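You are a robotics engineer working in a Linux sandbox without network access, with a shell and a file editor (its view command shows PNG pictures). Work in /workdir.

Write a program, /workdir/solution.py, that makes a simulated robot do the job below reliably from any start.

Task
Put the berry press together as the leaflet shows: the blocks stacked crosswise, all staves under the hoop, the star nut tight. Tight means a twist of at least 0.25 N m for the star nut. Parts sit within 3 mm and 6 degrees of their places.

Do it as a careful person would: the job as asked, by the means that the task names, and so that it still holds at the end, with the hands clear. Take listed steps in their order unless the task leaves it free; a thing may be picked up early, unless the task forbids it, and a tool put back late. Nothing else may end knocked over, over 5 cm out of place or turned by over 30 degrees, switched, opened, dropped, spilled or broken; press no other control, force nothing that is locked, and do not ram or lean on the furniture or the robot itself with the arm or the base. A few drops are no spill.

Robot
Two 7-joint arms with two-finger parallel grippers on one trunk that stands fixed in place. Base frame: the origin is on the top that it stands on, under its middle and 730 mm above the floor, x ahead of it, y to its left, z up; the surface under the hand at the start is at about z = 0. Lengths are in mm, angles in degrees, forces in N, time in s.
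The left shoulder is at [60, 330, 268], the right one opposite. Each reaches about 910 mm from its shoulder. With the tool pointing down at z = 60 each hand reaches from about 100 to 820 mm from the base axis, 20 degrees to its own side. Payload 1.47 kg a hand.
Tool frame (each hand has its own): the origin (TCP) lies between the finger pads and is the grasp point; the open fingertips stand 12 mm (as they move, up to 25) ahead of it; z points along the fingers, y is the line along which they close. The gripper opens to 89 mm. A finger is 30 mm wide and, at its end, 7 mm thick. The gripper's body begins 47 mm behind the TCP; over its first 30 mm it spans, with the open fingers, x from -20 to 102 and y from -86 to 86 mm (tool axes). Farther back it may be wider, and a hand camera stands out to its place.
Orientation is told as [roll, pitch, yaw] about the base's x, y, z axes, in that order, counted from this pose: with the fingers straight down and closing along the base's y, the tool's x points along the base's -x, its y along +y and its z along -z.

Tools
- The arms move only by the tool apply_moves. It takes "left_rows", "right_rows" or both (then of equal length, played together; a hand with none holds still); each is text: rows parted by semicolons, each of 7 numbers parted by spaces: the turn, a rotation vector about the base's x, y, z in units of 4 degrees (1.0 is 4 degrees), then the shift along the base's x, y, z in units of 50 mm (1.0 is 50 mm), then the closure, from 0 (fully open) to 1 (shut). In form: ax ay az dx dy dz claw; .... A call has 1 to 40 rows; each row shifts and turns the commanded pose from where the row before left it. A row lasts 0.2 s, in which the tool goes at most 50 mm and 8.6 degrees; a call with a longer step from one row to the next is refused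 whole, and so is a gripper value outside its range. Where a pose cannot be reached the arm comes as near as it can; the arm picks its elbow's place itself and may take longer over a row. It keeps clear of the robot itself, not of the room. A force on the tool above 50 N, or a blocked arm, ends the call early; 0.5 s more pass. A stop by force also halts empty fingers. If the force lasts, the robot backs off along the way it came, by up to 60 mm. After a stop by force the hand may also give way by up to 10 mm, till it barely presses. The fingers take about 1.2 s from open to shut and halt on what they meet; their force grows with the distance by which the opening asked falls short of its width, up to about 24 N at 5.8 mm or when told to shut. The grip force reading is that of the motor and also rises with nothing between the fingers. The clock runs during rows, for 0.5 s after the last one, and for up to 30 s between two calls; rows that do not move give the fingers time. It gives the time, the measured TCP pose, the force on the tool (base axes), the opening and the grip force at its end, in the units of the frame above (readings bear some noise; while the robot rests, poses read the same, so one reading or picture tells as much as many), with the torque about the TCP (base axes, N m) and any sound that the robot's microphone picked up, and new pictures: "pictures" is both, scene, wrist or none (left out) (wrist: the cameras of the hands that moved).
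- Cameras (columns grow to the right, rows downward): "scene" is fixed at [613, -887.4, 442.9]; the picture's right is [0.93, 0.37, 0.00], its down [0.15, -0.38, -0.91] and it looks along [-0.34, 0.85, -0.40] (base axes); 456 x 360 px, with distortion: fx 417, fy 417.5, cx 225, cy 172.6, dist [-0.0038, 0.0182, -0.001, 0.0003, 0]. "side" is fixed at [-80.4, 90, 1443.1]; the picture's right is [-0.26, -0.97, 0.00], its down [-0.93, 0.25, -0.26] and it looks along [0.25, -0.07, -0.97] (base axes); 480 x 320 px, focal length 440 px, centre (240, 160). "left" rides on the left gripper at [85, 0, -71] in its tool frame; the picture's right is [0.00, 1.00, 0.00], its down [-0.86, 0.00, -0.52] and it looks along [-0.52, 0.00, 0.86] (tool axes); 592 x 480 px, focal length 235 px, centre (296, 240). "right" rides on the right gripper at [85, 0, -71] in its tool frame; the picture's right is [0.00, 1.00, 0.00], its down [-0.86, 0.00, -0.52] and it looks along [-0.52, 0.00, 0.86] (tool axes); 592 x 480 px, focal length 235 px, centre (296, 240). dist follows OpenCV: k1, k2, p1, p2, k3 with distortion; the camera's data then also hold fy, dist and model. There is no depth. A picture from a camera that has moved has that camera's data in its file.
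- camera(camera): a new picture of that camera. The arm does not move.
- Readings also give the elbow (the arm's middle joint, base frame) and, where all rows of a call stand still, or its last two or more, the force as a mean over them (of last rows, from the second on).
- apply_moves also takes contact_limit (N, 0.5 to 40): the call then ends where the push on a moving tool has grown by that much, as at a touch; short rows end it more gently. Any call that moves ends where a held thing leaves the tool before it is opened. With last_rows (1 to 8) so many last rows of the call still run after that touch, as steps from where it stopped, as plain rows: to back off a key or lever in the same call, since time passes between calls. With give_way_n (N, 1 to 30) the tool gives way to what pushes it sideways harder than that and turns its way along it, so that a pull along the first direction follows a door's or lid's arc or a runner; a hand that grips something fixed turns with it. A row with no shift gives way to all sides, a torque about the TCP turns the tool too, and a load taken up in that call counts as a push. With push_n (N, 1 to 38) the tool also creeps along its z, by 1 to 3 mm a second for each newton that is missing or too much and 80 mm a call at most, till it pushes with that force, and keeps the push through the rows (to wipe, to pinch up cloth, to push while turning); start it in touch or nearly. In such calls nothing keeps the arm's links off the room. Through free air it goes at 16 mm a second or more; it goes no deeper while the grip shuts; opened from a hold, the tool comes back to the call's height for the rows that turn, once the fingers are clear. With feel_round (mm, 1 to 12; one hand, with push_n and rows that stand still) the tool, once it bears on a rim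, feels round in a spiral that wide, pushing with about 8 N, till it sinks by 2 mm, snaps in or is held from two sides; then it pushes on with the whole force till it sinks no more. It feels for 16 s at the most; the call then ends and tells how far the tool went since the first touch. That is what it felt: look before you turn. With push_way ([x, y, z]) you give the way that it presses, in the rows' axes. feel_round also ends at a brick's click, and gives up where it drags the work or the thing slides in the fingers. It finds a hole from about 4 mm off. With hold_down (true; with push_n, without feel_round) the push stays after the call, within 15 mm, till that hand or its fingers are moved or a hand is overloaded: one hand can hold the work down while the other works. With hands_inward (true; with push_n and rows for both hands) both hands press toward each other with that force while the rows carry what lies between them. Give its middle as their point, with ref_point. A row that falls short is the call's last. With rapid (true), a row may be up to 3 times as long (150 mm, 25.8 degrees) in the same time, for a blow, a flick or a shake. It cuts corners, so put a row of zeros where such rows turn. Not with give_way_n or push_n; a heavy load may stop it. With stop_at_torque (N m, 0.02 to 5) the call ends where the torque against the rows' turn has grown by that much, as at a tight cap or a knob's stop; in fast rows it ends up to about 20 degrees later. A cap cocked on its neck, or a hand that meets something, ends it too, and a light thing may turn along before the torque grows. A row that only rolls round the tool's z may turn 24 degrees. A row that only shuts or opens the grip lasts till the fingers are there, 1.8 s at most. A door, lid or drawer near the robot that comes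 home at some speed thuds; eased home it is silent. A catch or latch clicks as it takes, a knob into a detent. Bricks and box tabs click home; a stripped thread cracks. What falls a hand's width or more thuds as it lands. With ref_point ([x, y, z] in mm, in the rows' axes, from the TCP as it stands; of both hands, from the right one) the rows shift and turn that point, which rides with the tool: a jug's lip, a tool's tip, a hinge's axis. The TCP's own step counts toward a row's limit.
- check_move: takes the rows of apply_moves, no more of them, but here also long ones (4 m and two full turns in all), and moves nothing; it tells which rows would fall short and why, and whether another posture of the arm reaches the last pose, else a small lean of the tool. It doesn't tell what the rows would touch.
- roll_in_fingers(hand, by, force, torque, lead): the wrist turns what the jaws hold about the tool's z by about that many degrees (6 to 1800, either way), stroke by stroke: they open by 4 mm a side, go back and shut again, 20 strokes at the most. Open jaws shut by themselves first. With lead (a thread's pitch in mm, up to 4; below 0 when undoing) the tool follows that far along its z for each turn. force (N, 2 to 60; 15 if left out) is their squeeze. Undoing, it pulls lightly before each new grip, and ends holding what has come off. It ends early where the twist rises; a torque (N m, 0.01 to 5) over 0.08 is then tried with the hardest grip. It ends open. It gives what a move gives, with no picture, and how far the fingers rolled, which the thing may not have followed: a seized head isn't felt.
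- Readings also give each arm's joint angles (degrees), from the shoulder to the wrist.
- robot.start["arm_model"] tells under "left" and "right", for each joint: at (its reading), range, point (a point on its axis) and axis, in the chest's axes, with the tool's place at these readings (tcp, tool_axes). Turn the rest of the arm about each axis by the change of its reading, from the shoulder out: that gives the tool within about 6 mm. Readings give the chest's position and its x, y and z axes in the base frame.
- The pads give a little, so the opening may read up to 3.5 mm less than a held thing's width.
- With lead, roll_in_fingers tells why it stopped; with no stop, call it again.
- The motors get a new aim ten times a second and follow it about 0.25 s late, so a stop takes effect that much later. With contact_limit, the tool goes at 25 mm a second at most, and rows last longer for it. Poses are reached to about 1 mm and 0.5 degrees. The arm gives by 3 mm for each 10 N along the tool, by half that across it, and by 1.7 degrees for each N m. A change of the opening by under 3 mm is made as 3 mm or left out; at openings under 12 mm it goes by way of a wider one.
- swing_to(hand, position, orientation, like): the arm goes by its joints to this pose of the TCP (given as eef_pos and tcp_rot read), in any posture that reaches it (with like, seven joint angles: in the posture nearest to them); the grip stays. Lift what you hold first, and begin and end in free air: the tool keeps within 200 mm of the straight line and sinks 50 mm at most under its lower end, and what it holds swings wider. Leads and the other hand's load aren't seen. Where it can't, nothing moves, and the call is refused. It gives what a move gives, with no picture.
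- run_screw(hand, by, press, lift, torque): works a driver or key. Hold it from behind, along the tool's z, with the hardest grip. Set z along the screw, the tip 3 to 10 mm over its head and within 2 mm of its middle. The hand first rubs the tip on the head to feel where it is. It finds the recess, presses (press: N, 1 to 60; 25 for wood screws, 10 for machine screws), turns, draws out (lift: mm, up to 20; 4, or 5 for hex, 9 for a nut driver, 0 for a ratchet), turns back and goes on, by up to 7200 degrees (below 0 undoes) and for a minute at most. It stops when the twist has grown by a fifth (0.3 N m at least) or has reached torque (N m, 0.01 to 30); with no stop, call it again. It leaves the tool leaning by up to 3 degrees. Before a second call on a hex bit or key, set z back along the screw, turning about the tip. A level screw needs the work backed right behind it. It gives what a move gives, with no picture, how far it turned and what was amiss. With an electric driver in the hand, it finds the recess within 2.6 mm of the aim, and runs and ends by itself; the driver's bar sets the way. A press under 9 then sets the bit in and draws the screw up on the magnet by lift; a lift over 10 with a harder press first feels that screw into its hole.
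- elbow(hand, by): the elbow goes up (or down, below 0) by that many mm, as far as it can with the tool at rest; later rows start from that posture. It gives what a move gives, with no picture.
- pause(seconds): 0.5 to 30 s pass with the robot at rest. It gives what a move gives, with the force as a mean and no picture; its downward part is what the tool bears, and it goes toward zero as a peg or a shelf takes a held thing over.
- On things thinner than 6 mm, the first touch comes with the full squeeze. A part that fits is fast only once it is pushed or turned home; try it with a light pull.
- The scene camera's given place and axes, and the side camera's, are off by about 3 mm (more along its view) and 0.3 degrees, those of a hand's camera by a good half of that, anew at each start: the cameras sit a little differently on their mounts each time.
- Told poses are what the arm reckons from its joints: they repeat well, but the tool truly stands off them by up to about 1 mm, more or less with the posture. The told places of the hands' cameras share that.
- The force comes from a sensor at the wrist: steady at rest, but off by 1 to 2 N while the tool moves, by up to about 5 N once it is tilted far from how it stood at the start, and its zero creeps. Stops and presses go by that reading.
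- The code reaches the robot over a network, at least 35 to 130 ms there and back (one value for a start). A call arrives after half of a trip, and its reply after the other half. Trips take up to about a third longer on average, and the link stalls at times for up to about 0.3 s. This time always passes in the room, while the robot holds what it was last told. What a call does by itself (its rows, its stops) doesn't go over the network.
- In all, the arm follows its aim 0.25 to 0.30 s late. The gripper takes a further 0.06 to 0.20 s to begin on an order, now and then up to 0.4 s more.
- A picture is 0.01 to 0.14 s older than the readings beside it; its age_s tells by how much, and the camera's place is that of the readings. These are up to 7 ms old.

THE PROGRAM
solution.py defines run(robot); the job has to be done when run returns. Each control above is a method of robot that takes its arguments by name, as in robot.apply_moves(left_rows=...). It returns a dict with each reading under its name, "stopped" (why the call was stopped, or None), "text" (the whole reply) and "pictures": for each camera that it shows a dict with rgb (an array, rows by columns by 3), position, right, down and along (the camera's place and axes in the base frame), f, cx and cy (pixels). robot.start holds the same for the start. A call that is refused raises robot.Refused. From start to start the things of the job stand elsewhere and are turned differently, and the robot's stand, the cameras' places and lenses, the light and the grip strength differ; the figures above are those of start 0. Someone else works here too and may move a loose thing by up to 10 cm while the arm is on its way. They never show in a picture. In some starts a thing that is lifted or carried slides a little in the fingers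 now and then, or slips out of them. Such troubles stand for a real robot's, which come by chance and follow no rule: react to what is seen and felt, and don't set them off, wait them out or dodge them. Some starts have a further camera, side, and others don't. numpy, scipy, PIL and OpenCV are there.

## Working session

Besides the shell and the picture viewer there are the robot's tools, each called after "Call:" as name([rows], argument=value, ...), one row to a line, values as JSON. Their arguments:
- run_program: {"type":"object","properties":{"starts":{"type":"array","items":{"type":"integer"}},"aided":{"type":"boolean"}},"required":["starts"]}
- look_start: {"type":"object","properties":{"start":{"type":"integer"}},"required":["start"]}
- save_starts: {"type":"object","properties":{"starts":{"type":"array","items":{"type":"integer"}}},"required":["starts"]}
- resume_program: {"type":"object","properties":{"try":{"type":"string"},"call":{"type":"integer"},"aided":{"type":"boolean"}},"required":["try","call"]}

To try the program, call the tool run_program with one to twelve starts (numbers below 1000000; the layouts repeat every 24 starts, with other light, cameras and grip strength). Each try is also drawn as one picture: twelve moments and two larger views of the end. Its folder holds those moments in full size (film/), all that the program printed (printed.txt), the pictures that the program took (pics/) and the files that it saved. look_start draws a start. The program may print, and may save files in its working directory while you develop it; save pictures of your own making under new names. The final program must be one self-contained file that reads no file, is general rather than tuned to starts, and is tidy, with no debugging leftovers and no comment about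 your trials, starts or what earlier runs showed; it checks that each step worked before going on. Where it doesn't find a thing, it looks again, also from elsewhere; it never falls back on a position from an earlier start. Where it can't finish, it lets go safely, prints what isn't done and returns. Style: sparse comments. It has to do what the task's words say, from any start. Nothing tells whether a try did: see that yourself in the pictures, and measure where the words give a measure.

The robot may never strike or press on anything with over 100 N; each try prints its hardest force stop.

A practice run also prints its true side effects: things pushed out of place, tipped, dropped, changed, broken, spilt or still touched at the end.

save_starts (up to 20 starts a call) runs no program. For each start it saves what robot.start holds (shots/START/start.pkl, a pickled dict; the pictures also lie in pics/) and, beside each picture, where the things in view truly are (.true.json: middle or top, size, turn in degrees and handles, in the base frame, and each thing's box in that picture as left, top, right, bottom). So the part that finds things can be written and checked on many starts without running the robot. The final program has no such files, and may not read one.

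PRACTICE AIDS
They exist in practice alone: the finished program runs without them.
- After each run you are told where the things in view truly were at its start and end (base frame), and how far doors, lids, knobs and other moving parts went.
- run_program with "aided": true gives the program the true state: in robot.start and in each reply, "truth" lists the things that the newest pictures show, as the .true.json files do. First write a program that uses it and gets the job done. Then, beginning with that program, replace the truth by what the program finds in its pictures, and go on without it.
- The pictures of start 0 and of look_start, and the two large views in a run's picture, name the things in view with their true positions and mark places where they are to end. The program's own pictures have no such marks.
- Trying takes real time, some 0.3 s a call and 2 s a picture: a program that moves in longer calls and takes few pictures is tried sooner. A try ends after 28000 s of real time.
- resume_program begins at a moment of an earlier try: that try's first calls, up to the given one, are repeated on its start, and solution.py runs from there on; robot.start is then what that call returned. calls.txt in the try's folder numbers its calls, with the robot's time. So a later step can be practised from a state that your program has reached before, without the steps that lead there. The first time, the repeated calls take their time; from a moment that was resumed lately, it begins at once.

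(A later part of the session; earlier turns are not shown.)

Call:
run_program(starts=[113,115,117,118,119,124,125,126,127,129,130,133])

```text
start 113: the program ran to its end; ended at 1340 s after 711 calls; force stops 0; side effects: none; picture: runs/054_start113/film.png
truly, at the start (base frame, mm): round strainer middle [398.0, 102.0, 18.0], turned -101.0 degrees; half pressing plate middle [391.0, 260.0, 16.0], turned -90.0 degrees; half pressing plate middle [298.0, 340.0, 16.0], turned 17.0 degrees; press block middle [170.0, 225.0, 19.0], turned -151.0 degrees; press block middle [150.0, 44.0, 11.0], turned -103.0 degrees; press block middle [161.0, -169.0, 18.0], turned 144.0 degrees; press block middle [146.0, -393.0, 17.0], turned -150.0 degrees; red thrust disc middle [490.0, -98.0, 13.0], turned 172.0 degrees; basket stave middle [498.0, 90.0, 58.0], turned 88.0 degrees; basket stave middle [506.0, 31.0, 58.0], turned -8.0 degrees; basket stave middle [412.0, 341.0, 58.0], turned 53.0 degrees; basket stave middle [530.0, 273.0, 50.0], turned -56.0 degrees; basket stave middle [545.0, 211.0, 50.0], turned 95.0 degrees; basket stave middle [554.0, -5.0, 33.0], turned -178.0 degrees; basket stave middle [559.0, -202.0, 21.0], turned 91.0 degrees; basket stave middle [470.0, -343.0, 58.0], turned -90.0 degrees
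truly, at the end (base frame, mm): round strainer middle [340.0, -75.0, 45.0], turned -142.0 degrees; half pressing plate middle [367.0, -75.0, 48.0], turned -90.0 degrees; half pressing plate middle [315.0, -74.0, 48.0], turned 89.0 degrees; press block middle [340.0, -53.0, 69.0], turned 0.0 degrees; press block middle [361.0, -76.0, 95.0], turned 90.0 degrees; press block middle [341.0, -96.0, 69.0], turned 0.0 degrees; press block middle [320.0, -76.0, 95.0], turned 90.0 degrees; red thrust disc middle [340.0, -76.0, 113.0], turned 82.0 degrees; basket stave middle [404.0, -75.0, 86.0], turned 90.0 degrees; basket stave middle [289.0, -113.0, 86.0], turned -54.0 degrees; basket stave middle [360.0, -14.0, 86.0], turned -18.0 degrees; basket stave middle [276.0, -75.0, 86.0], turned -91.0 degrees; basket stave middle [392.0, -37.0, 86.0], turned 126.0 degrees; basket stave middle [320.0, -135.0, 86.0], turned 161.0 degrees; basket stave middle [320.0, -14.0, 86.0], turned -162.0 degrees; basket stave middle [360.0, -136.0, 86.0], turned 18.0 degrees
The press is put together and the star nut is tight.

start 115: the program ran to its end; ended at 1702 s after 1005 calls; force stops 0; side effects: none; picture: runs/054_start115/film.png
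truly, at the start (base frame, mm): round strainer middle [338.0, 213.0, 18.0], turned 111.0 degrees; half pressing plate middle [377.0, 461.0, 13.0], turned -179.0 degrees; half pressing plate middle [264.0, 377.0, 16.0], turned 81.0 degrees; press block middle [149.0, 410.0, 17.0], turned 159.0 degrees; press block middle [154.0, 13.0, 17.0], turned 54.0 degrees; press block middle [153.0, 123.0, 18.0], turned 22.0 degrees; press block middle [209.0, -280.0, 21.0], turned 155.0 degrees; red thrust disc middle [404.0, -159.0, 13.0], turned -172.0 degrees; basket stave middle [486.0, -8.0, 58.0], turned -108.0 degrees; basket stave middle [494.0, 196.0, 58.0], turned -86.0 degrees; basket stave middle [536.0, 298.0, 50.0], turned 81.0 degrees; basket stave middle [498.0, 405.0, 58.0], turned -109.0 degrees; basket stave middle [385.0, 410.0, 58.0], turned 11.0 degrees; basket stave middle [554.0, 131.0, 30.0], turned 92.0 degrees; basket stave middle [497.0, -56.0, 58.0], turned 41.0 degrees; basket stave middle [580.0, -299.0, 6.0], turned -81.0 degrees
truly, at the end (base frame, mm): round strainer middle [340.0, 26.0, 45.0], turned 95.0 degrees; half pressing plate middle [314.0, 23.0, 48.0], turned 91.0 degrees; half pressing plate middle [365.0, 25.0, 48.0], turned -90.0 degrees; press block middle [317.0, 26.0, 95.0], turned 90.0 degrees; press block middle [340.0, 4.0, 69.0], turned 0.0 degrees; press block middle [339.0, 46.0, 69.0], turned 180.0 degrees; press block middle [361.0, 25.0, 95.0], turned -90.0 degrees; red thrust disc middle [341.0, 26.0, 113.0], turned -154.0 degrees; basket stave middle [359.0, -36.0, 86.0], turned -161.0 degrees; basket stave middle [360.0, 86.0, 86.0], turned -18.0 degrees; basket stave middle [289.0, -12.0, 86.0], turned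 -54.0 degrees; basket stave middle [404.0, 25.0, 86.0], turned 90.0 degrees; basket stave middle [392.0, 63.0, 86.0], turned -54.0 degrees; basket stave middle [276.0, 25.0, 86.0], turned -90.0 degrees; basket stave middle [288.0, 63.0, 86.0], turned 54.0 degrees; basket stave middle [320.0, -35.0, 86.0], turned -18.0 degrees
The press is put together and the star nut is tight.

start 117: the program ran to its end; ended at 1328 s after 708 calls; force stops 0; side effects: none; picture: runs/054_start117/film.png
truly, at the start (base frame, mm): round strainer middle [362.0, 223.0, 18.0], turned 104.0 degrees; half pressing plate middle [391.0, 360.0, 16.0], turned -90.0 degrees; half pressing plate middle [295.0, 414.0, 16.0], turned -121.0 degrees; press block middle [154.0, 288.0, 11.0], turned 95.0 degrees; press block middle [169.0, 158.0, 19.0], turned 113.0 degrees; press block middle [171.0, -207.0, 20.0], turned 155.0 degrees; press block middle [161.0, -292.0, 18.0], turned 141.0 degrees; red thrust disc middle [390.0, -145.0, 13.0], turned -90.0 degrees; basket stave middle [465.0, 95.0, 58.0], turned -116.0 degrees; basket stave middle [556.0, 71.0, 6.0], turned -20.0 degrees; basket stave middle [484.0, 442.0, 58.0], turned -166.0 degrees; basket stave middle [384.0, 441.0, 58.0], turned -36.0 degrees; basket stave middle [496.0, 266.0, 58.0], turned -78.0 degrees; basket stave middle [474.0, 10.0, 58.0], turned 21.0 degrees; basket stave middle [485.0, -34.0, 58.0], turned 128.0 degrees; basket stave middle [506.0, -207.0, 58.0], turned 33.0 degrees
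truly, at the end (base frame, mm): round strainer middle [340.0, 25.0, 45.0], turned 91.0 degrees; half pressing plate middle [366.0, 25.0, 48.0], turned -89.0 degrees; half pressing plate middle [314.0, 24.0, 48.0], turned 90.0 degrees; press block middle [340.0, 3.0, 69.0], turned 180.0 degrees; press block middle [360.0, 25.0, 95.0], turned 90.0 degrees; press block middle [340.0, 46.0, 69.0], turned -180.0 degrees; press block middle [319.0, 25.0, 95.0], turned 90.0 degrees; red thrust disc middle [339.0, 25.0, 113.0], turned -75.0 degrees; basket stave middle [392.0, 63.0, 86.0], turned -54.0 degrees; basket stave middle [320.0, 85.0, 86.0], turned 18.0 degrees; basket stave middle [276.0, 25.0, 86.0], turned 90.0 degrees; basket stave middle [288.0, -12.0, 86.0], turned -54.0 degrees; basket stave middle [404.0, 25.0, 86.0], turned -90.0 degrees; basket stave middle [360.0, 86.0, 86.0], turned -18.0 degrees; basket stave middle [359.0, -36.0, 86.0], turned -162.0 degrees; basket stave middle [288.0, 62.0, 86.0], turned 54.0 degrees
The press is put together and the star nut is tight.

start 118: the program ran to its end; ended at 1770 s after 1043 calls; force stops 0; side effects: none; picture: runs/054_start118/film.png
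truly, at the start (base frame, mm): round strainer middle [392.0, 100.0, 18.0], turned -87.0 degrees; half pressing plate middle [391.0, 260.0, 16.0], turned -90.0 degrees; half pressing plate middle [267.0, 127.0, 16.0], turned -160.0 degrees; press block middle [90.0, 225.0, 13.0], turned -102.0 degrees; press block middle [183.0, -76.0, 21.0], turned 105.0 degrees; press block middle [77.0, -154.0, 13.0], turned 105.0 degrees; press block middle [153.0, -371.0, 11.0], turned -85.0 degrees; red thrust disc middle [390.0, -245.0, 13.0], turned -90.0 degrees; basket stave middle [498.0, -75.0, 58.0], turned -123.0 degrees; basket stave middle [559.0, 52.0, 45.0], turned -174.0 degrees; basket stave middle [576.0, 274.0, 6.0], turned 58.0 degrees; basket stave middle [527.0, 183.0, 50.0], turned 15.0 degrees; basket stave middle [439.0, 228.0, 58.0], turned -105.0 degrees; basket stave middle [488.0, -151.0, 58.0], turned 58.0 degrees; basket stave middle [558.0, -208.0, 23.0], turned -88.0 degrees; basket stave middle [211.0, -473.0, 58.0], turned -171.0 degrees
truly, at the end (base frame, mm): round strainer middle [341.0, -75.0, 45.0], turned -142.0 degrees; half pressing plate middle [315.0, -77.0, 48.0], turned 90.0 degrees; half pressing plate middle [366.0, -76.0, 48.0], turned -91.0 degrees; press block middle [318.0, -75.0, 95.0], turned 90.0 degrees; press block middle [340.0, -54.0, 69.0], turned 0.0 degrees; press block middle [341.0, -95.0, 69.0], turned 0.0 degrees; press block middle [361.0, -75.0, 95.0], turned -90.0 degrees; red thrust disc middle [341.0, -75.0, 113.0], turned -60.0 degrees; basket stave middle [360.0, -136.0, 86.0], turned -162.0 degrees; basket stave middle [404.0, -75.0, 86.0], turned -90.0 degrees; basket stave middle [276.0, -75.0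, 86.0], turned -90.0 degrees; basket stave middle [392.0, -37.0, 86.0], turned -54.0 degrees; basket stave middle [288.0, -112.0, 86.0], turned -54.0 degrees; basket stave middle [392.0, -112.0, 86.0], turned 55.0 degrees; basket stave middle [321.0, -136.0, 86.0], turned -18.0 degrees; basket stave middle [359.0, -14.0, 86.0], turned -18.0 degrees
The press is put together and the star nut is tight.

start 119: the program ran to its end; ended at 1393 s after 777 calls; force stops 0; side effects: none; picture: runs/054_start119/film.png
truly, at the start (base frame, mm): round strainer middle [310.0, 260.0, 18.0], turned -90.0 degrees; half pressing plate middle [341.0, 410.0, 16.0], turned -90.0 degrees; half pressing plate middle [207.0, 461.0, 16.0], turned 60.0 degrees; press block middle [172.0, 351.0, 21.0], turned -80.0 degrees; press block middle [100.0, 127.0, 17.0], turned -57.0 degrees; press block middle [143.0, -210.0, 21.0], turned 172.0 degrees; press block middle [18.0, -244.0, 13.0], turned 158.0 degrees; red thrust disc middle [340.0, -95.0, 13.0], turned -90.0 degrees; basket stave middle [475.0, 177.0, 50.0], turned 81.0 degrees; basket stave middle [435.0, 120.0, 58.0], turned -168.0 degrees; basket stave middle [286.0, 514.0, 50.0], turned 57.0 degrees; basket stave middle [429.0, 513.0, 50.0], turned 63.0 degrees; basket stave middle [492.0, 434.0, 50.0], turned -160.0 degrees; basket stave middle [508.0, -70.0, 23.0], turned 4.0 degrees; basket stave middle [426.0, 69.0, 58.0], turned 21.0 degrees; basket stave middle [420.0, -193.0, 58.0], turned -90.0 degrees
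truly, at the end (base frame, mm): round strainer middle [290.0, 74.0, 45.0], turned -84.0 degrees; half pressing plate middle [262.0, 75.0, 48.0], turned 90.0 degrees; half pressing plate middle [316.0, 77.0, 48.0], turned -86.0 degrees; press block middle [269.0, 75.0, 95.0], turned -90.0 degrees; press block middle [290.0, 55.0, 69.0], turned -180.0 degrees; press block middle [290.0, 96.0, 69.0], turned 180.0 degrees; press block middle [311.0, 74.0, 95.0], turned -90.0 degrees; red thrust disc middle [290.0, 76.0, 113.0], turned -75.0 degrees; basket stave middle [309.0, 136.0, 86.0], turned 162.0 degrees; basket stave middle [226.0, 74.0, 86.0], turned 90.0 degrees; basket stave middle [238.0, 38.0, 86.0], turned -54.0 degrees; basket stave middle [354.0, 75.0, 86.0], turned -90.0 degrees; basket stave middle [342.0, 112.0, 86.0], turned 127.0 degrees; basket stave middle [238.0, 112.0, 86.0], turned 53.0 degrees; basket stave middle [270.0, 14.0, 86.0], turned -18.0 degrees; basket stave middle [309.0, 14.0, 86.0], turned -162.0 degrees
The press is put together and the star nut is tight.

start 124: the program ran to its end; ended at 1329 s after 650 calls; force stops 0; side effects: none; picture: runs/054_start124/film.png
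truly, at the start (base frame, mm): round strainer middle [360.0, 110.0, 18.0], turned -90.0 degrees; half pressing plate middle [359.0, 351.0, 15.0], turned -9.0 degrees; half pressing plate middle [239.0, 213.0, 16.0], turned -167.0 degrees; press block middle [223.0, 310.0, 21.0], turned -153.0 degrees; press block middle [153.0, 29.0, 11.0], turned 99.0 degrees; press block middle [156.0, -54.0, 18.0], turned 25.0 degrees; press block middle [137.0, -415.0, 13.0], turned -87.0 degrees; red thrust disc middle [392.0, -262.0, 13.0], turned 156.0 degrees; basket stave middle [509.0, -31.0, 58.0], turned -120.0 degrees; basket stave middle [527.0, 50.0, 50.0], turned 53.0 degrees; basket stave middle [578.0, 292.0, 6.0], turned 81.0 degrees; basket stave middle [576.0, 263.0, 16.0], turned 128.0 degrees; basket stave middle [441.0, 287.0, 58.0], turned 73.0 degrees; basket stave middle [507.0, -233.0, 58.0], turned -32.0 degrees; basket stave middle [499.0, -141.0, 58.0], turned 138.0 degrees; basket stave middle [492.0, -504.0, 50.0], turned 179.0 degrees
truly, at the end (base frame, mm): round strainer middle [341.0, -74.0, 45.0], turned 134.0 degrees; half pressing plate middle [316.0, -74.0, 48.0], turned 90.0 degrees; half pressing plate middle [366.0, -76.0, 48.0], turned -91.0 degrees; press block middle [341.0, -95.0, 69.0], turned 180.0 degrees; press block middle [361.0, -76.0, 95.0], turned -90.0 degrees; press block middle [341.0, -54.0, 69.0], turned 0.0 degrees; press block middle [319.0, -75.0, 95.0], turned -90.0 degrees; red thrust disc middle [340.0, -74.0, 113.0], turned -158.0 degrees; basket stave middle [360.0, -136.0, 86.0], turned -162.0 degrees; basket stave middle [392.0, -37.0, 86.0], turned -54.0 degrees; basket stave middle [276.0, -74.0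, 86.0], turned -90.0 degrees; basket stave middle [405.0, -75.0, 86.0], turned -90.0 degrees; basket stave middle [288.0, -112.0, 86.0], turned -54.0 degrees; basket stave middle [321.0, -14.0, 86.0], turned 18.0 degrees; basket stave middle [359.0, -14.0, 86.0], turned 161.0 degrees; basket stave middle [288.0, -37.0, 86.0], turned -126.0 degrees
The press is put together and the star nut is tight.

start 125: the program ran to its end; ended at 1186 s after 591 calls; force stops 0; side effects: none; picture: runs/054_start125/film.png
truly, at the start (base frame, mm): round strainer middle [338.0, 114.0, 18.0], turned -61.0 degrees; half pressing plate middle [400.0, 353.0, 15.0], turned -41.0 degrees; half pressing plate middle [306.0, 260.0, 16.0], turned -90.0 degrees; press block middle [207.0, 294.0, 21.0], turned -64.0 degrees; press block middle [100.0, 91.0, 13.0], turned 12.0 degrees; press block middle [166.0, -235.0, 19.0], turned -167.0 degrees; press block middle [220.0, -395.0, 21.0], turned -90.0 degrees; red thrust disc middle [390.0, -245.0, 13.0], turned -90.0 degrees; basket stave middle [536.0, -134.0, 50.0], turned -74.0 degrees; basket stave middle [479.0, -64.0, 58.0], turned -157.0 degrees; basket stave middle [533.0, 149.0, 50.0], turned 82.0 degrees; basket stave middle [430.0, 243.0, 58.0], turned 46.0 degrees; basket stave middle [574.0, 228.0, 16.0], turned -2.0 degrees; basket stave middle [529.0, -195.0, 50.0], turned -135.0 degrees; basket stave middle [470.0, -289.0, 58.0], turned -90.0 degrees; basket stave middle [470.0, -343.0, 58.0], turned -90.0 degrees
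truly, at the end (base frame, mm): round strainer middle [341.0, -75.0, 45.0], turned 172.0 degrees; half pressing plate middle [316.0, -76.0, 48.0], turned 93.0 degrees; half pressing plate middle [368.0, -76.0, 48.0], turned -89.0 degrees; press block middle [361.0, -76.0, 95.0], turned -91.0 degrees; press block middle [341.0, -96.0, 69.0], turned 180.0 degrees; press block middle [320.0, -74.0, 95.0], turned 90.0 degrees; press block middle [341.0, -55.0, 69.0], turned 0.0 degrees; red thrust disc middle [341.0, -74.0, 113.0], turned -60.0 degrees; basket stave middle [320.0, -14.0, 86.0], turned -162.0 degrees; basket stave middle [404.0, -75.0, 86.0], turned -89.0 degrees; basket stave middle [392.0, -37.0, 86.0], turned 126.0 degrees; basket stave middle [360.0, -14.0, 86.0], turned -18.0 degrees; basket stave middle [288.0, -113.0, 86.0], turned -53.0 degrees; basket stave middle [320.0, -135.0, 86.0], turned 162.0 degrees; basket stave middle [392.0, -112.0, 86.0], turned -126.0 degrees; basket stave middle [288.0, -37.0, 86.0], turned 54.0 degrees
The press is put together and the star nut is tight.

start 126: the program ran to its end; ended at 2475 s after 1689 calls; force stops 0; side effects: none; picture: runs/054_start126/film.png
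truly, at the start (base frame, mm): round strainer middle [360.0, 210.0, 18.0], turned -90.0 degrees; half pressing plate middle [393.0, 419.0, 16.0], turned 92.0 degrees; half pressing plate middle [306.0, 360.0, 16.0], turned -90.0 degrees; press block middle [189.0, 398.0, 21.0], turned -67.0 degrees; press block middle [148.0, -58.0, 11.0], turned 113.0 degrees; press block middle [82.0, -163.0, 13.0], turned -126.0 degrees; press block middle [172.0, -275.0, 19.0], turned 63.0 degrees; red thrust disc middle [366.0, -155.0, 13.0], turned -180.0 degrees; basket stave middle [566.0, 199.0, 16.0], turned 106.0 degrees; basket stave middle [498.0, 133.0, 58.0], turned 24.0 degrees; basket stave middle [335.0, 465.0, 50.0], turned 58.0 degrees; basket stave middle [574.0, 450.0, 6.0], turned -84.0 degrees; basket stave middle [580.0, 328.0, 6.0], turned 53.0 degrees; basket stave middle [492.0, -28.0, 58.0], turned -143.0 degrees; basket stave middle [562.0, -84.0, 45.0], turned -26.0 degrees; basket stave middle [577.0, -403.0, 6.0], turned 52.0 degrees
truly, at the end (base frame, mm): round strainer middle [341.0, 26.0, 45.0], turned -105.0 degrees; half pressing plate middle [314.0, 25.0, 48.0], turned 89.0 degrees; half pressing plate middle [365.0, 24.0, 48.0], turned -92.0 degrees; press block middle [340.0, 3.0, 69.0], turned 180.0 degrees; press block middle [360.0, 25.0, 95.0], turned -90.0 degrees; press block middle [340.0, 45.0, 69.0], turned 180.0 degrees; press block middle [319.0, 25.0, 95.0], turned -90.0 degrees; red thrust disc middle [341.0, 25.0, 113.0], turned -165.0 degrees; basket stave middle [288.0, -13.0, 86.0], turned 127.0 degrees; basket stave middle [392.0, 63.0, 86.0], turned -54.0 degrees; basket stave middle [360.0, 86.0, 86.0], turned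 -18.0 degrees; basket stave middle [320.0, -36.0, 86.0], turned -18.0 degrees; basket stave middle [276.0, 25.0, 86.0], turned -90.0 degrees; basket stave middle [360.0, -36.0, 86.0], turned -162.0 degrees; basket stave middle [404.0, 25.0, 86.0], turned -90.0 degrees; basket stave middle [320.0, 86.0, 86.0], turned -162.0 degrees
The press is put together and the star nut is tight.

start 127: the program ran to its end; ended at 1289 s after 670 calls; force stops 0; side effects: none; picture: runs/054_start127/film.png
truly, at the start (base frame, mm): round strainer middle [360.0, 110.0, 18.0], turned -90.0 degrees; half pressing plate middle [389.0, 347.0, 16.0], turned 2.0 degrees; half pressing plate middle [281.0, 264.0, 16.0], turned -83.0 degrees; press block middle [111.0, 167.0, 13.0], turned -161.0 degrees; press block middle [151.0, 82.0, 17.0], turned -51.0 degrees; press block middle [110.0, -179.0, 13.0], turned -132.0 degrees; press block middle [201.0, -419.0, 21.0], turned 171.0 degrees; red thrust disc middle [390.0, -245.0, 13.0], turned -90.0 degrees; basket stave middle [465.0, -26.0, 58.0], turned -126.0 degrees; basket stave middle [494.0, 32.0, 58.0], turned -145.0 degrees; basket stave middle [507.0, 194.0, 58.0], turned 76.0 degrees; basket stave middle [506.0, 282.0, 58.0], turned 105.0 degrees; basket stave middle [391.0, 230.0, 58.0], turned -90.0 degrees; basket stave middle [472.0, -68.0, 58.0], turned 173.0 degrees; basket stave middle [558.0, -103.0, 22.0], turned 91.0 degrees; basket stave middle [509.0, -377.0, 58.0], turned -106.0 degrees
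truly, at the end (base frame, mm): round strainer middle [340.0, -75.0, 45.0], turned 128.0 degrees; half pressing plate middle [366.0, -75.0, 48.0], turned -89.0 degrees; half pressing plate middle [315.0, -75.0, 48.0], turned 91.0 degrees; press block middle [340.0, -96.0, 69.0], turned 180.0 degrees; press block middle [341.0, -54.0, 69.0], turned 0.0 degrees; press block middle [319.0, -75.0, 95.0], turned -90.0 degrees; press block middle [361.0, -75.0, 95.0], turned -90.0 degrees; red thrust disc middle [340.0, -74.0, 113.0], turned -60.0 degrees; basket stave middle [392.0, -113.0, 86.0], turned -125.0 degrees; basket stave middle [404.0, -75.0, 86.0], turned 90.0 degrees; basket stave middle [392.0, -38.0, 86.0], turned 126.0 degrees; basket stave middle [288.0, -113.0, 86.0], turned 126.0 degrees; basket stave middle [359.0, -14.0, 86.0], turned -18.0 degrees; basket stave middle [289.0, -37.0, 86.0], turned -126.0 degrees; basket stave middle [275.0, -75.0, 86.0], turned 90.0 degrees; basket stave middle [359.0, -136.0, 86.0], turned -162.0 degrees
The press is put together and the star nut is tight.

start 129: the program ran to its end; ended at 1890 s after 1221 calls; force stops 1, the hardest at 144 N; side effects: none; picture: runs/054_start129/film.png
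truly, at the start (base frame, mm): round strainer middle [310.0, 260.0, 18.0], turned -90.0 degrees; half pressing plate middle [341.0, 410.0, 16.0], turned -90.0 degrees; half pressing plate middle [226.0, 481.0, 16.0], turned -153.0 degrees; press block middle [109.0, 431.0, 18.0], turned -122.0 degrees; press block middle [99.0, 213.0, 17.0], turned 38.0 degrees; press block middle [163.0, -196.0, 21.0], turned -1.0 degrees; press block middle [1.0, -216.0, 13.0], turned -116.0 degrees; red thrust disc middle [320.0, -80.0, 13.0], turned 160.0 degrees; basket stave middle [480.0, 287.0, 50.0], turned -106.0 degrees; basket stave middle [393.0, 244.0, 58.0], turned -95.0 degrees; basket stave middle [452.0, 373.0, 58.0], turned 120.0 degrees; basket stave middle [328.0, 513.0, 50.0], turned 80.0 degrees; basket stave middle [382.0, 512.0, 50.0], turned 10.0 degrees; basket stave middle [457.0, 85.0, 58.0], turned -22.0 degrees; basket stave middle [428.0, 41.0, 58.0], turned 135.0 degrees; basket stave middle [420.0, -193.0, 58.0], turned -90.0 degrees
truly, at the end (base frame, mm): round strainer middle [291.0, 74.0, 45.0], turned -93.0 degrees; half pressing plate middle [317.0, 73.0, 48.0], turned -92.0 degrees; half pressing plate middle [265.0, 76.0, 48.0], turned 87.0 degrees; press block middle [290.0, 56.0, 69.0], turned 0.0 degrees; press block middle [268.0, 76.0, 95.0], turned 90.0 degrees; press block middle [290.0, 95.0, 69.0], turned 0.0 degrees; press block middle [311.0, 75.0, 95.0], turned -90.0 degrees; red thrust disc middle [290.0, 75.0, 113.0], turned 161.0 degrees; basket stave middle [342.0, 113.0, 86.0], turned 126.0 degrees; basket stave middle [239.0, 37.0, 86.0], turned -54.0 degrees; basket stave middle [310.0, 136.0, 86.0], turned 162.0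 degrees; basket stave middle [270.0, 136.0, 86.0], turned 17.0 degrees; basket stave middle [270.0, 14.0, 86.0], turned -18.0 degrees; basket stave middle [226.0, 75.0, 86.0], turned -90.0 degrees; basket stave middle [354.0, 75.0, 86.0], turned 90.0 degrees; basket stave middle [342.0, 38.0, 86.0], turned -126.0 degrees
The press is put together and the star nut is tight.

start 130: the program ran to its end; ended at 2094 s after 1276 calls; force stops 0; side effects: none; picture: runs/054_start130/film.png
truly, at the start (base frame, mm): round strainer middle [286.0, 174.0, 18.0], turned 6.0 degrees; half pressing plate middle [341.0, 310.0, 16.0], turned -90.0 degrees; half pressing plate middle [232.0, 359.0, 16.0], turned 76.0 degrees; press block middle [147.0, 258.0, 21.0], turned 24.0 degrees; press block middle [98.0, 50.0, 17.0], turned 12.0 degrees; press block middle [92.0, -75.0, 11.0], turned 119.0 degrees; press block middle [-28.0, -240.0, 13.0], turned 139.0 degrees; red thrust disc middle [340.0, -195.0, 13.0], turned -90.0 degrees; basket stave middle [424.0, 84.0, 58.0], turned 173.0 degrees; basket stave middle [373.0, 140.0, 58.0], turned 31.0 degrees; basket stave middle [476.0, 408.0, 50.0], turned -91.0 degrees; basket stave middle [493.0, 276.0, 50.0], turned -118.0 degrees; basket stave middle [477.0, 361.0, 50.0], turned 35.0 degrees; basket stave middle [508.0, -178.0, 27.0], turned -99.0 degrees; basket stave middle [441.0, -113.0, 58.0], turned 112.0 degrees; basket stave middle [533.0, -364.0, 6.0], turned 74.0 degrees
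truly, at the end (base frame, mm): round strainer middle [291.0, -25.0, 45.0], turned -6.0 degrees; half pressing plate middle [318.0, -24.0, 48.0], turned -87.0 degrees; half pressing plate middle [264.0, -24.0, 48.0], turned 89.0 degrees; press block middle [289.0, -6.0, 69.0], turned -180.0 degrees; press block middle [269.0, -26.0, 95.0], turned -89.0 degrees; press block middle [290.0, -46.0, 69.0], turned -179.0 degrees; press block middle [311.0, -25.0, 95.0], turned 90.0 degrees; red thrust disc middle [291.0, -25.0, 113.0], turned -90.0 degrees; basket stave middle [310.0, 36.0, 86.0], turned 162.0 degrees; basket stave middle [342.0, 13.0, 86.0], turned -54.0 degrees; basket stave middle [238.0, -63.0, 86.0], turned 126.0 degrees; basket stave middle [354.0, -25.0, 86.0], turned 90.0 degrees; basket stave middle [226.0, -25.0, 86.0], turned -90.0 degrees; basket stave middle [270.0, -86.0, 86.0], turned -18.0 degrees; basket stave middle [342.0, -62.0, 86.0], turned 55.0 degrees; basket stave middle [270.0, 36.0, 86.0], turned -162.0 degrees
The press is put together and the star nut is tight.

start 133: the program ran to its end; ended at 1236 s after 652 calls; force stops 0; side effects: none; picture: runs/054_start133/film.png
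truly, at the start (base frame, mm): round strainer middle [360.0, 160.0, 18.0], turned -90.0 degrees; half pressing plate middle [427.0, 406.0, 14.0], turned -180.0 degrees; half pressing plate middle [300.0, 293.0, 16.0], turned -94.0 degrees; press block middle [154.0, 246.0, 18.0], turned 160.0 degrees; press block middle [69.0, 101.0, 13.0], turned -140.0 degrees; press block middle [194.0, -259.0, 21.0], turned 22.0 degrees; press block middle [193.0, -345.0, 21.0], turned 8.0 degrees; red thrust disc middle [407.0, -210.0, 13.0], turned 32.0 degrees; basket stave middle [441.0, 98.0, 58.0], turned -159.0 degrees; basket stave middle [489.0, 5.0, 58.0], turned 95.0 degrees; basket stave middle [508.0, 382.0, 58.0], turned 128.0 degrees; basket stave middle [618.0, 197.0, 50.0], turned -177.0 degrees; basket stave middle [428.0, 260.0, 58.0], turned 168.0 degrees; basket stave middle [498.0, -239.0, 58.0], turned 73.0 degrees; basket stave middle [470.0, -239.0, 58.0], turned -90.0 degrees; basket stave middle [302.0, -276.0, 58.0], turned -118.0 degrees
truly, at the end (base frame, mm): round strainer middle [341.0, -25.0, 45.0], turned 127.0 degrees; half pressing plate middle [315.0, -24.0, 48.0], turned 90.0 degrees; half pressing plate middle [366.0, -27.0, 48.0], turned -90.0 degrees; press block middle [340.0, -4.0, 69.0], turned 0.0 degrees; press block middle [340.0, -46.0, 69.0], turned -180.0 degrees; press block middle [361.0, -25.0, 95.0], turned 90.0 degrees; press block middle [319.0, -25.0, 95.0], turned 90.0 degrees; red thrust disc middle [340.0, -25.0, 113.0], turned 61.0 degrees; basket stave middle [276.0, -25.0, 86.0], turned 90.0 degrees; basket stave middle [288.0, -63.0, 86.0], turned 126.0 degrees; basket stave middle [392.0, 12.0, 86.0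], turned 126.0 degrees; basket stave middle [359.0, 36.0, 86.0], turned 162.0 degrees; basket stave middle [404.0, -25.0, 86.0], turned 90.0 degrees; basket stave middle [359.0, -86.0, 86.0], turned 18.0 degrees; basket stave middle [320.0, 35.0, 86.0], turned -162.0 degrees; basket stave middle [320.0, -85.0, 86.0], turned -18.0 degrees
The press is put together and the star nut is tight.
```

```bash
cd /workdir; grep -n -i 'force on the tool\|blocked\|above 50\|overload' runs/054_start129/log.txt | grep -v TOUCH | cut -c1-260; ./brief runs/054_* 2>/dev/null | cut -c1-200 | head -120
```

```text
223: 328   425  617       . apply l (275.0 483.2 50.3) (0.0 11.0 33.0) F (0.0 -0.1 0.8) op 0.0 j7 174 stopped in row 1 (left hand): the force on the tool passed its limit at 144 N (the readings are from after the stop)
== runs/054_start113
== runs/054_start115
== runs/054_start117
== runs/054_start118
== runs/054_start119
== runs/054_start124
== runs/054_start125
== runs/054_start126
== runs/054_start127
== runs/054_start129
== runs/054_start130
== runs/054_start133
```

```bash
cd /workdir && cat brief; sed -n 195,245p runs/054_start129/log.txt | cut -c1-260; grep -n '^ *32[5-9]\|^ *33[01]' runs/054_start129/calls.txt | cut -c1-400
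```

```text
#!/bin/bash
# brief run... : troubles and odd things
for r in "$@"; do echo "== $r"; awk '
/TROUBLE|REFUSED|FIND|GONE|AUDIT|ABORT|CRASH|END|REPLAN|SOUND|NOT SEATED|PLAN failed|NUT TOP|LOOSE|SURVEY/ {print substr($0,1,190); next}
/LOWER/ { for(i=1;i<=NF;i++) if($i=="calls" && $(i+1)>3) print substr($0,1,150); next}
/ PLAN / { if ($0 ~ /ASIDE/ && $0 !~ /PLAN staves/) print substr($0,1,190); else { match($0,/ [0-9.]+s /); if (substr($0,RSTART+1,RLENGTH-3)+0>15) print substr($0,1,190)} }
/ CHECK .* seated \(/ { match($0,/seated \([0-9.]+ [0-9.]+/); split(substr($0,RSTART+8,RLENGTH-8),a," "); if (a[1]>2.0||a[2]>3) print substr($0,1,160)}
' runs/$r/log.txt; done
 271   371  562       . apply l (536.4 447.1 240.8) (-0.2 15.4 -30.0) F (-0.4 0.1 0.2) op 88.9 j7 114 
 272   374  564       . swing l (535.2 447.8 238.7) (0.1 15.1 -29.9) F (0.5 0.0 0.3) op 88.9 j7 143 
 275   376  565       . apply l (534.8 308.5 239.6) (0.3 15.1 -29.9) F (-0.6 -0.3 0.8) op 88.9 j7 158 
 278   378  567       . apply l (535.7 168.1 239.4) (0.3 15.1 -29.8) F (-0.2 -0.2 0.6) op 88.9 j7 173 
 281   379  569       . apply l (534.7 17.7 239.5) (0.0 15.1 -30.1) F (0.0 -0.2 0.2) op 88.9 j7 175 
 283   382  571       . swing l (269.3 470.4 350.1) (0.0 -0.1 -80.0) F (-0.1 -0.1 0.3) op 88.9 j7 66 
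 285   385  573       . apply r (217.0 -470.4 221.0) (-0.1 40.4 29.5) F (0.1 1.0 -0.4) op 88.9 j7 126 
 288   386  575       . apply r (217.0 -330.0 221.5) (-0.4 40.4 29.6) F (0.1 0.7 -0.7) op 88.9 j7 138 
 291   388  576       . apply r (216.7 -189.9 221.3) (-0.4 40.4 29.6) F (-0.3 1.2 -0.8) op 88.9 j7 155 
 294   390  578       . apply r (216.8 -39.9 221.2) (-0.3 40.3 29.6) F (0.2 1.0 -0.7) op 88.9 j7 163 
 297   391  580       . apply r (363.5 -30.8 226.1) (0.0 30.5 29.8) F (0.3 0.6 -0.4) op 88.9 j7 158 
 300   393  582       . apply r (363.2 -181.1 226.2) (0.2 30.3 29.8) F (0.1 0.9 -0.4) op 88.9 j7 141 
 303   394  583       . apply r (362.7 -321.5 226.9) (0.1 30.3 29.7) F (0.1 0.5 -0.8) op 88.9 j7 127 
 306   396  585       . apply r (362.9 -461.7 226.0) (0.3 30.1 29.9) F (0.9 0.6 -0.5) op 88.9 j7 116 
 309   398  586       . apply r (535.4 -448.4 240.3) (0.1 15.1 29.7) F (0.4 -0.1 -0.5) op 88.9 j7 120 
 312   399  588       . apply r (535.6 -308.3 240.1) (-0.1 15.0 29.6) F (0.3 0.1 -0.2) op 88.9 j7 134 
 315   401  589       . apply r (534.8 -167.6 240.2) (-0.1 15.1 29.7) F (0.5 0.7 -0.1) op 88.9 j7 147 
 318   402  591       . apply r (534.8 -18.1 240.0) (-0.1 15.1 29.7) F (0.5 0.3 -0.3) op 88.9 j7 163 
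 319   402  592   GONE ['half plate (234.8 469.0 15.8) y-143.9 t0.0 sc0.66L']
 319   402  595 SURVEY  ['(1.4 0.2 1.4 -2.0 0.9 1.3)', '(-0.9 0.2 2.2 0.6 0.4 -0.7)'] missing []
 319   402  595      half plate (242.5 458.8 15.8) y-147.0 t0.0 sc0.74L 
 319   402  595 PLAN half plates 0.2s half plate (242.5 458.8 15.8) y-147.0 t0.0 sc0.74L left final to (289.8 75.6 49.9) gap 10.5 2.8 cost 9.0 9.0 12.5 w 48.3 op 63.3 60.3 tilt 11 12
 320   409  600       . swing r (269.7 -470.0 349.1) (0.0 0.1 80.0) F (0.1 -0.1 -0.4) op 88.9 j7 66 
 321   410  601       . apply l (270.0 470.1 350.3) (-0.1 -0.2 -80.0) F (0.1 -0.2 0.3) op 62.9 j7 66 
 322   413  603       . swing l (269.7 477.0 201.5) (0.0 12.1 32.9) F (0.2 0.0 0.6) op 62.9 j7 171 
 325   418  607       . apply l (269.5 477.1 92.2) (0.0 12.1 32.8) F (-0.3 -0.1 0.7) op 62.9 j7 172 
 326   418  607    refine half plate (242.6 459.4 15.8) y-146.8 t0.0 sc0.70L moved (0.0 0.5 -0.1) 0.2  
 327   422  609       . apply l (269.8 477.7 41.9) (-0.1 12.1 33.3) F (-0.2 -0.1 0.8) op 62.9 j7 175 
 328   425  617       . apply l (275.0 483.2 50.3) (0.0 11.0 33.0) F (0.0 -0.1 0.8) op 0.0 j7 174 stopped in row 1 (left hand): the force on the tool passed its limit at 144 N (the readings are from after the stop)
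 329   426  620       . apply l (275.0 483.3 50.6) (0.0 11.0 33.0) F (0.0 0.0 0.8) op 63.2 j7 174 
 329   426  620 TROUBLE could not make out or take hold of: half plate
 329   426  620 FIND ([array([242.58, 459.41,  15.76])],) 2
 331   428  622       . apply l (274.5 483.3 195.3) (0.0 10.9 33.0) F (-0.3 -0.1 0.5) op 63.2 j7 170 
 333   430  623       . apply l (280.2 450.8 219.2) (0.4 49.8 35.1) F (-0.5 0.3 0.6) op 63.2 j7 175 
 334   431  624       . apply l (279.8 450.3 218.9) (0.4 49.8 35.1) F (-0.4 0.1 0.3) op 88.9 j7 175 
 337   433  625       . apply l (279.3 300.1 218.9) (0.5 49.6 35.0) F (0.0 0.1 0.6) op 88.9 j7 160 
 340   434  627       . apply l (278.9 150.5 218.7) (0.4 49.7 35.1) F (-0.4 0.2 0.6) op 88.9 j7 164 
 342   434  628    CHECK left hand would fall short: row 1 (row 1: the arm would meet the robot's body; short by 81.0 mm and 0.0 degrees; another posture of the arm reaches the last pose)
 343   441  632       . swing l (279.8 19.9 219.3) (0.3 50.0 35.3) F (-0.2 0.1 0.8) op 88.9 j7 -134 
 346   444  634       . apply l (499.4 75.2 274.8) (0.1 -9.9 34.8) F (-0.5 0.5 0.4) op 88.9 j7 -107 
 349   445  636       . apply l (498.7 205.6 274.5) (0.0 -9.9 34.7) F (0.0 0.1 0.6) op 88.9 j7 -121 
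 352   447  638       . apply l (498.6 355.4 274.6) (0.0 -9.9 34.8) F (0.0 0.1 1.0) op 88.9 j7 -139 
 355   449  639       . apply l (498.4 505.6 275.0) (0.0 -9.9 34.8) F (-0.5 0.2 0.6) op 88.9 j7 -160 
 357   454  643       . swing l (270.1 470.2 350.2) (-0.1 -0.2 -80.1) F (-0.3 -0.1 1.0) op 88.9 j7 66 
 359   458  647       . apply r (279.7 -450.7 217.8) (-0.3 50.3 -35.1) F (0.4 1.8 -1.5) op 88.9 j7 142 
 362   460  649       . apply r (278.8 -299.8 218.2) (-0.3 50.0 -35.0) F (0.1 2.0 -1.2) op 88.9 j7 153 
 365   462  650       . apply r (279.2 -150.8 219.1) (-0.3 49.9 -34.9) F (0.9 1.9 -1.4) op 88.9 j7 163 
 367   462  651    CHECK right hand would fall short: row 1 (row 1: the arm would meet the robot's body; short by 80.0 mm and 0.0 degrees; another posture of the arm reaches the last pose)
 368   468  655       . swing r (279.7 -20.2 219.3) (0.2 49.9 -34.7) F (0.2 2.4 -1.1) op 88.9 j7 -134 
 371   471  657       . apply r (499.1 -74.8 274.8) (-0.2 -9.9 -34.7) F (0.0 -0.7 -0.1) op 88.9 j7 -107 
 374   472  658       . apply r (498.4 -205.7 274.6) (-0.1 -9.8 -34.7) F (-0.3 -0.9 0.0) op 88.9 j7 -123 
325:325 418.4 s apply_moves
326:326 418.5 s camera
327:327 421.8 s apply_moves
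328:328 424.8 s apply_moves
329:329 426.4 s apply_moves
330:330 426.5 s check_move
331:331 428.1 s apply_moves
```

```bash
cd /workdir && ./lg 054_start129 130 470 | cut -c1-230; ls runs/054_start129/ov | grep '^03[23]'
```

```text
 133   212  382    load half plate (315.5 74.5 175.5) y-90.2 t0.0 sc0.55L in hand (0.2 -0.2 0.2) (-0.0 -0.0 0.1) 
 135   217  390    load half plate (315.2 75.7 71.5) y-89.6 t0.0 sc0.53L in hand (-0.2 0.2 0.1) (0.0 0.0 -0.1) 
 137   222  398   LOWER  calls 1 height 1.7 side (0.0 0.0)
 140   226  403    refine half plate (315.7 75.0 47.9) y-88.8 t0.2 sc0.53L moved (-0.0 -0.5 -0.0) 1.0  True
 140   226  403   CHECK half plate (315.7 75.0 47.9) y-88.8 t0.2 sc0.53L seated (0.8 1.1)  
 140   226  403 PLAN half plates 0.1s half plate (226.1 481.0 15.9) y-152.9 t0.0 sc0.74L left final to (289.8 75.6 49.9) gap 8.0 2.8 cost 9.7 9.0 12.5 w 48.3 op 70.3 60.3 tilt 11 12
 148   238  414    refine half plate (225.9 481.7 15.9) y-153.2 t0.0 sc0.67L moved (-0.1 0.8 -0.0) 0.3  
 151   246  429 TROUBLE could not make out or take hold of: half plate
 151   246  429 FIND ([array([225.85, 481.7 ,  15.87])],) 0
 208   291  472   GONE ['half plate (225.9 481.7 15.9) y-153.2 t0.0 sc0.67L']
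 208   291  474 SURVEY  ['(1.4 0.2 1.4 -2.0 0.9 1.3)', '(-0.9 0.2 2.2 0.6 0.4 -0.7)'] missing []
 208   291  474      half plate (235.0 467.9 15.9) y-143.5 t0.0 sc0.79L 
 208   291  475 PLAN half plates 0.6s stave (327.4 513.2 50.0) y80.1 t0.0 sc0.66L left ASIDE to (314.6 395.7 57.9) gap 11.1 30.0 cost 1.8 0.0 3.4 w 12 op 27 24 tilt 0 0
 215   305  485    refine stave (327.4 514.4 50.0) y-101.4 t0.0 sc0.59L moved (-0.0 1.2 -0.0) 1.6  
 224   321  503    load stave (314.7 395.3 218.4) y179.7 t0.2 sc0.39L in hand (-0.4 0.2 -0.3) (-0.0 0.0 0.1) 
 226   328  512    load stave (314.3 395.5 69.9) y179.9 t0.2 sc0.45L in hand (0.0 -0.1 0.1) (-0.0 -0.0 -0.1) 
 228   332  520   LOWER  calls 2 height 0.5 side (0.0 0.0)
 231   335  524    refine stave (313.6 395.8 57.9) y179.8 t0.0 sc0.49L moved (-1.5 0.2 -0.0) 0.2  True
 231   335  524   CHECK stave (313.6 395.8 57.9) y179.8 t0.0 sc0.49L aside   
 231   335  524 PLAN half plates 0.1s half plate (235.0 467.9 15.9) y-143.5 t0.0 sc0.79L left final to (289.8 75.6 49.9) gap 14.1 2.8 cost 2.4 9.0 10.6 w 48.3 op 70.3 60.3 tilt 12 12
 239   344  531    refine half plate (234.8 469.0 15.8) y-143.9 t0.0 sc0.66L moved (-0.1 1.2 -0.1) 0.4  
 242   352  544 TROUBLE could not make out or take hold of: half plate
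 242   352  544 FIND ([array([234.82, 469.01,  15.82])],) 1
 319   402  592   GONE ['half plate (234.8 469.0 15.8) y-143.9 t0.0 sc0.66L']
 319   402  595 SURVEY  ['(1.4 0.2 1.4 -2.0 0.9 1.3)', '(-0.9 0.2 2.2 0.6 0.4 -0.7)'] missing []
 319   402  595      half plate (242.5 458.8 15.8) y-147.0 t0.0 sc0.74L 
 319   402  595 PLAN half plates 0.2s half plate (242.5 458.8 15.8) y-147.0 t0.0 sc0.74L left final to (289.8 75.6 49.9) gap 10.5 2.8 cost 9.0 9.0 12.5 w 48.3 op 63.3 60.3 tilt 11 12
 326   418  607    refine half plate (242.6 459.4 15.8) y-146.8 t0.0 sc0.70L moved (0.0 0.5 -0.1) 0.2  
 329   426  620 TROUBLE could not make out or take hold of: half plate
 329   426  620 FIND ([array([242.58, 459.41,  15.76])],) 2
 381   476  662   GONE ['half plate (242.6 459.4 15.8) y-146.8 t0.0 sc0.70L']
 381   476  664 SURVEY  ['(1.4 0.2 1.4 -2.0 0.9 1.3)', '(-0.9 0.2 2.2 0.6 0.4 -0.7)'] missing []
 381   476  664      half plate (250.2 447.7 15.9) y-143.8 t0.0 sc0.65L 
 381   476  664 PLAN half plates 0.1s half plate (250.2 447.7 15.9) y-143.8 t0.0 sc0.65L left final to (289.8 75.6 49.9) gap 5.3 2.8 cost 19.8 9.0 12.5 w 48.3 op 57.3 60.3 tilt 11 12
 388   495  677    refine half plate (250.2 448.1 15.9) y-143.1 t0.0 sc0.70L moved (-0.2 0.2 -0.1) 0.7  
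 391   503  691 TROUBLE could not make out or take hold of: half plate
 391   503  691 FIND ([array([250.16, 448.13,  15.87])],) 0
 448   550  732   GONE ['half plate (250.2 448.1 15.9) y-143.1 t0.0 sc0.70L']
 448   550  734 SURVEY  ['(1.4 0.2 1.4 -2.0 0.9 1.3)', '(-0.9 0.2 2.2 0.6 0.4 -0.7)'] missing []
 448   550  734      half plate (256.0 438.4 15.8) y-146.3 t0.0 sc0.85L 
 448   550  735 PLAN half plates 1.0s stave (313.6 395.8 57.9) y179.8 t0.0 sc0.49L left ASIDE to (314.6 345.7 57.9) gap 30.0 30.0 cost 3.5 0.0 4.2 w 12 op 34 24 tilt 0 0
 455   566  747    refine stave (313.5 396.6 57.9) y177.0 t0.0 sc0.53L moved (-0.1 0.8 -0.0) 2.8  
 461   575  757    load stave (314.8 345.1 217.2) y179.8 t0.4 sc0.46L in hand (0.2 0.1 0.1) (-0.0 -0.0 0.0) 
 463   582  766    load stave (313.9 345.7 69.8) y179.7 t0.2 sc0.44L in hand (-0.2 0.1 0.0) (-0.0 0.0 0.1) 
 464   585  772   LOWER  calls 1 height -0.5 side (0.0 0.0)
 467   588  782    refine stave (314.0 345.2 57.9) y179.7 t0.0 sc0.53L moved (0.1 0.1 0.0) 0.3  True
 467   588  782   CHECK stave (314.0 345.2 57.9) y179.7 t0.0 sc0.53L aside   
 467   588  782 PLAN half plates 0.3s half plate (256.0 438.4 15.8) y-146.3 t0.0 sc0.85L left final to (289.8 75.6 49.9) gap 10.2 2.8 cost 7.6 9.0 12.5 w 48.3 op 70.3 60.3 tilt 12 12
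0324.view
0326.view
0326_refine.jpg
0335.view
0338.view
```

View /workdir/runs/054_start129/ov/0326_refine.jpg

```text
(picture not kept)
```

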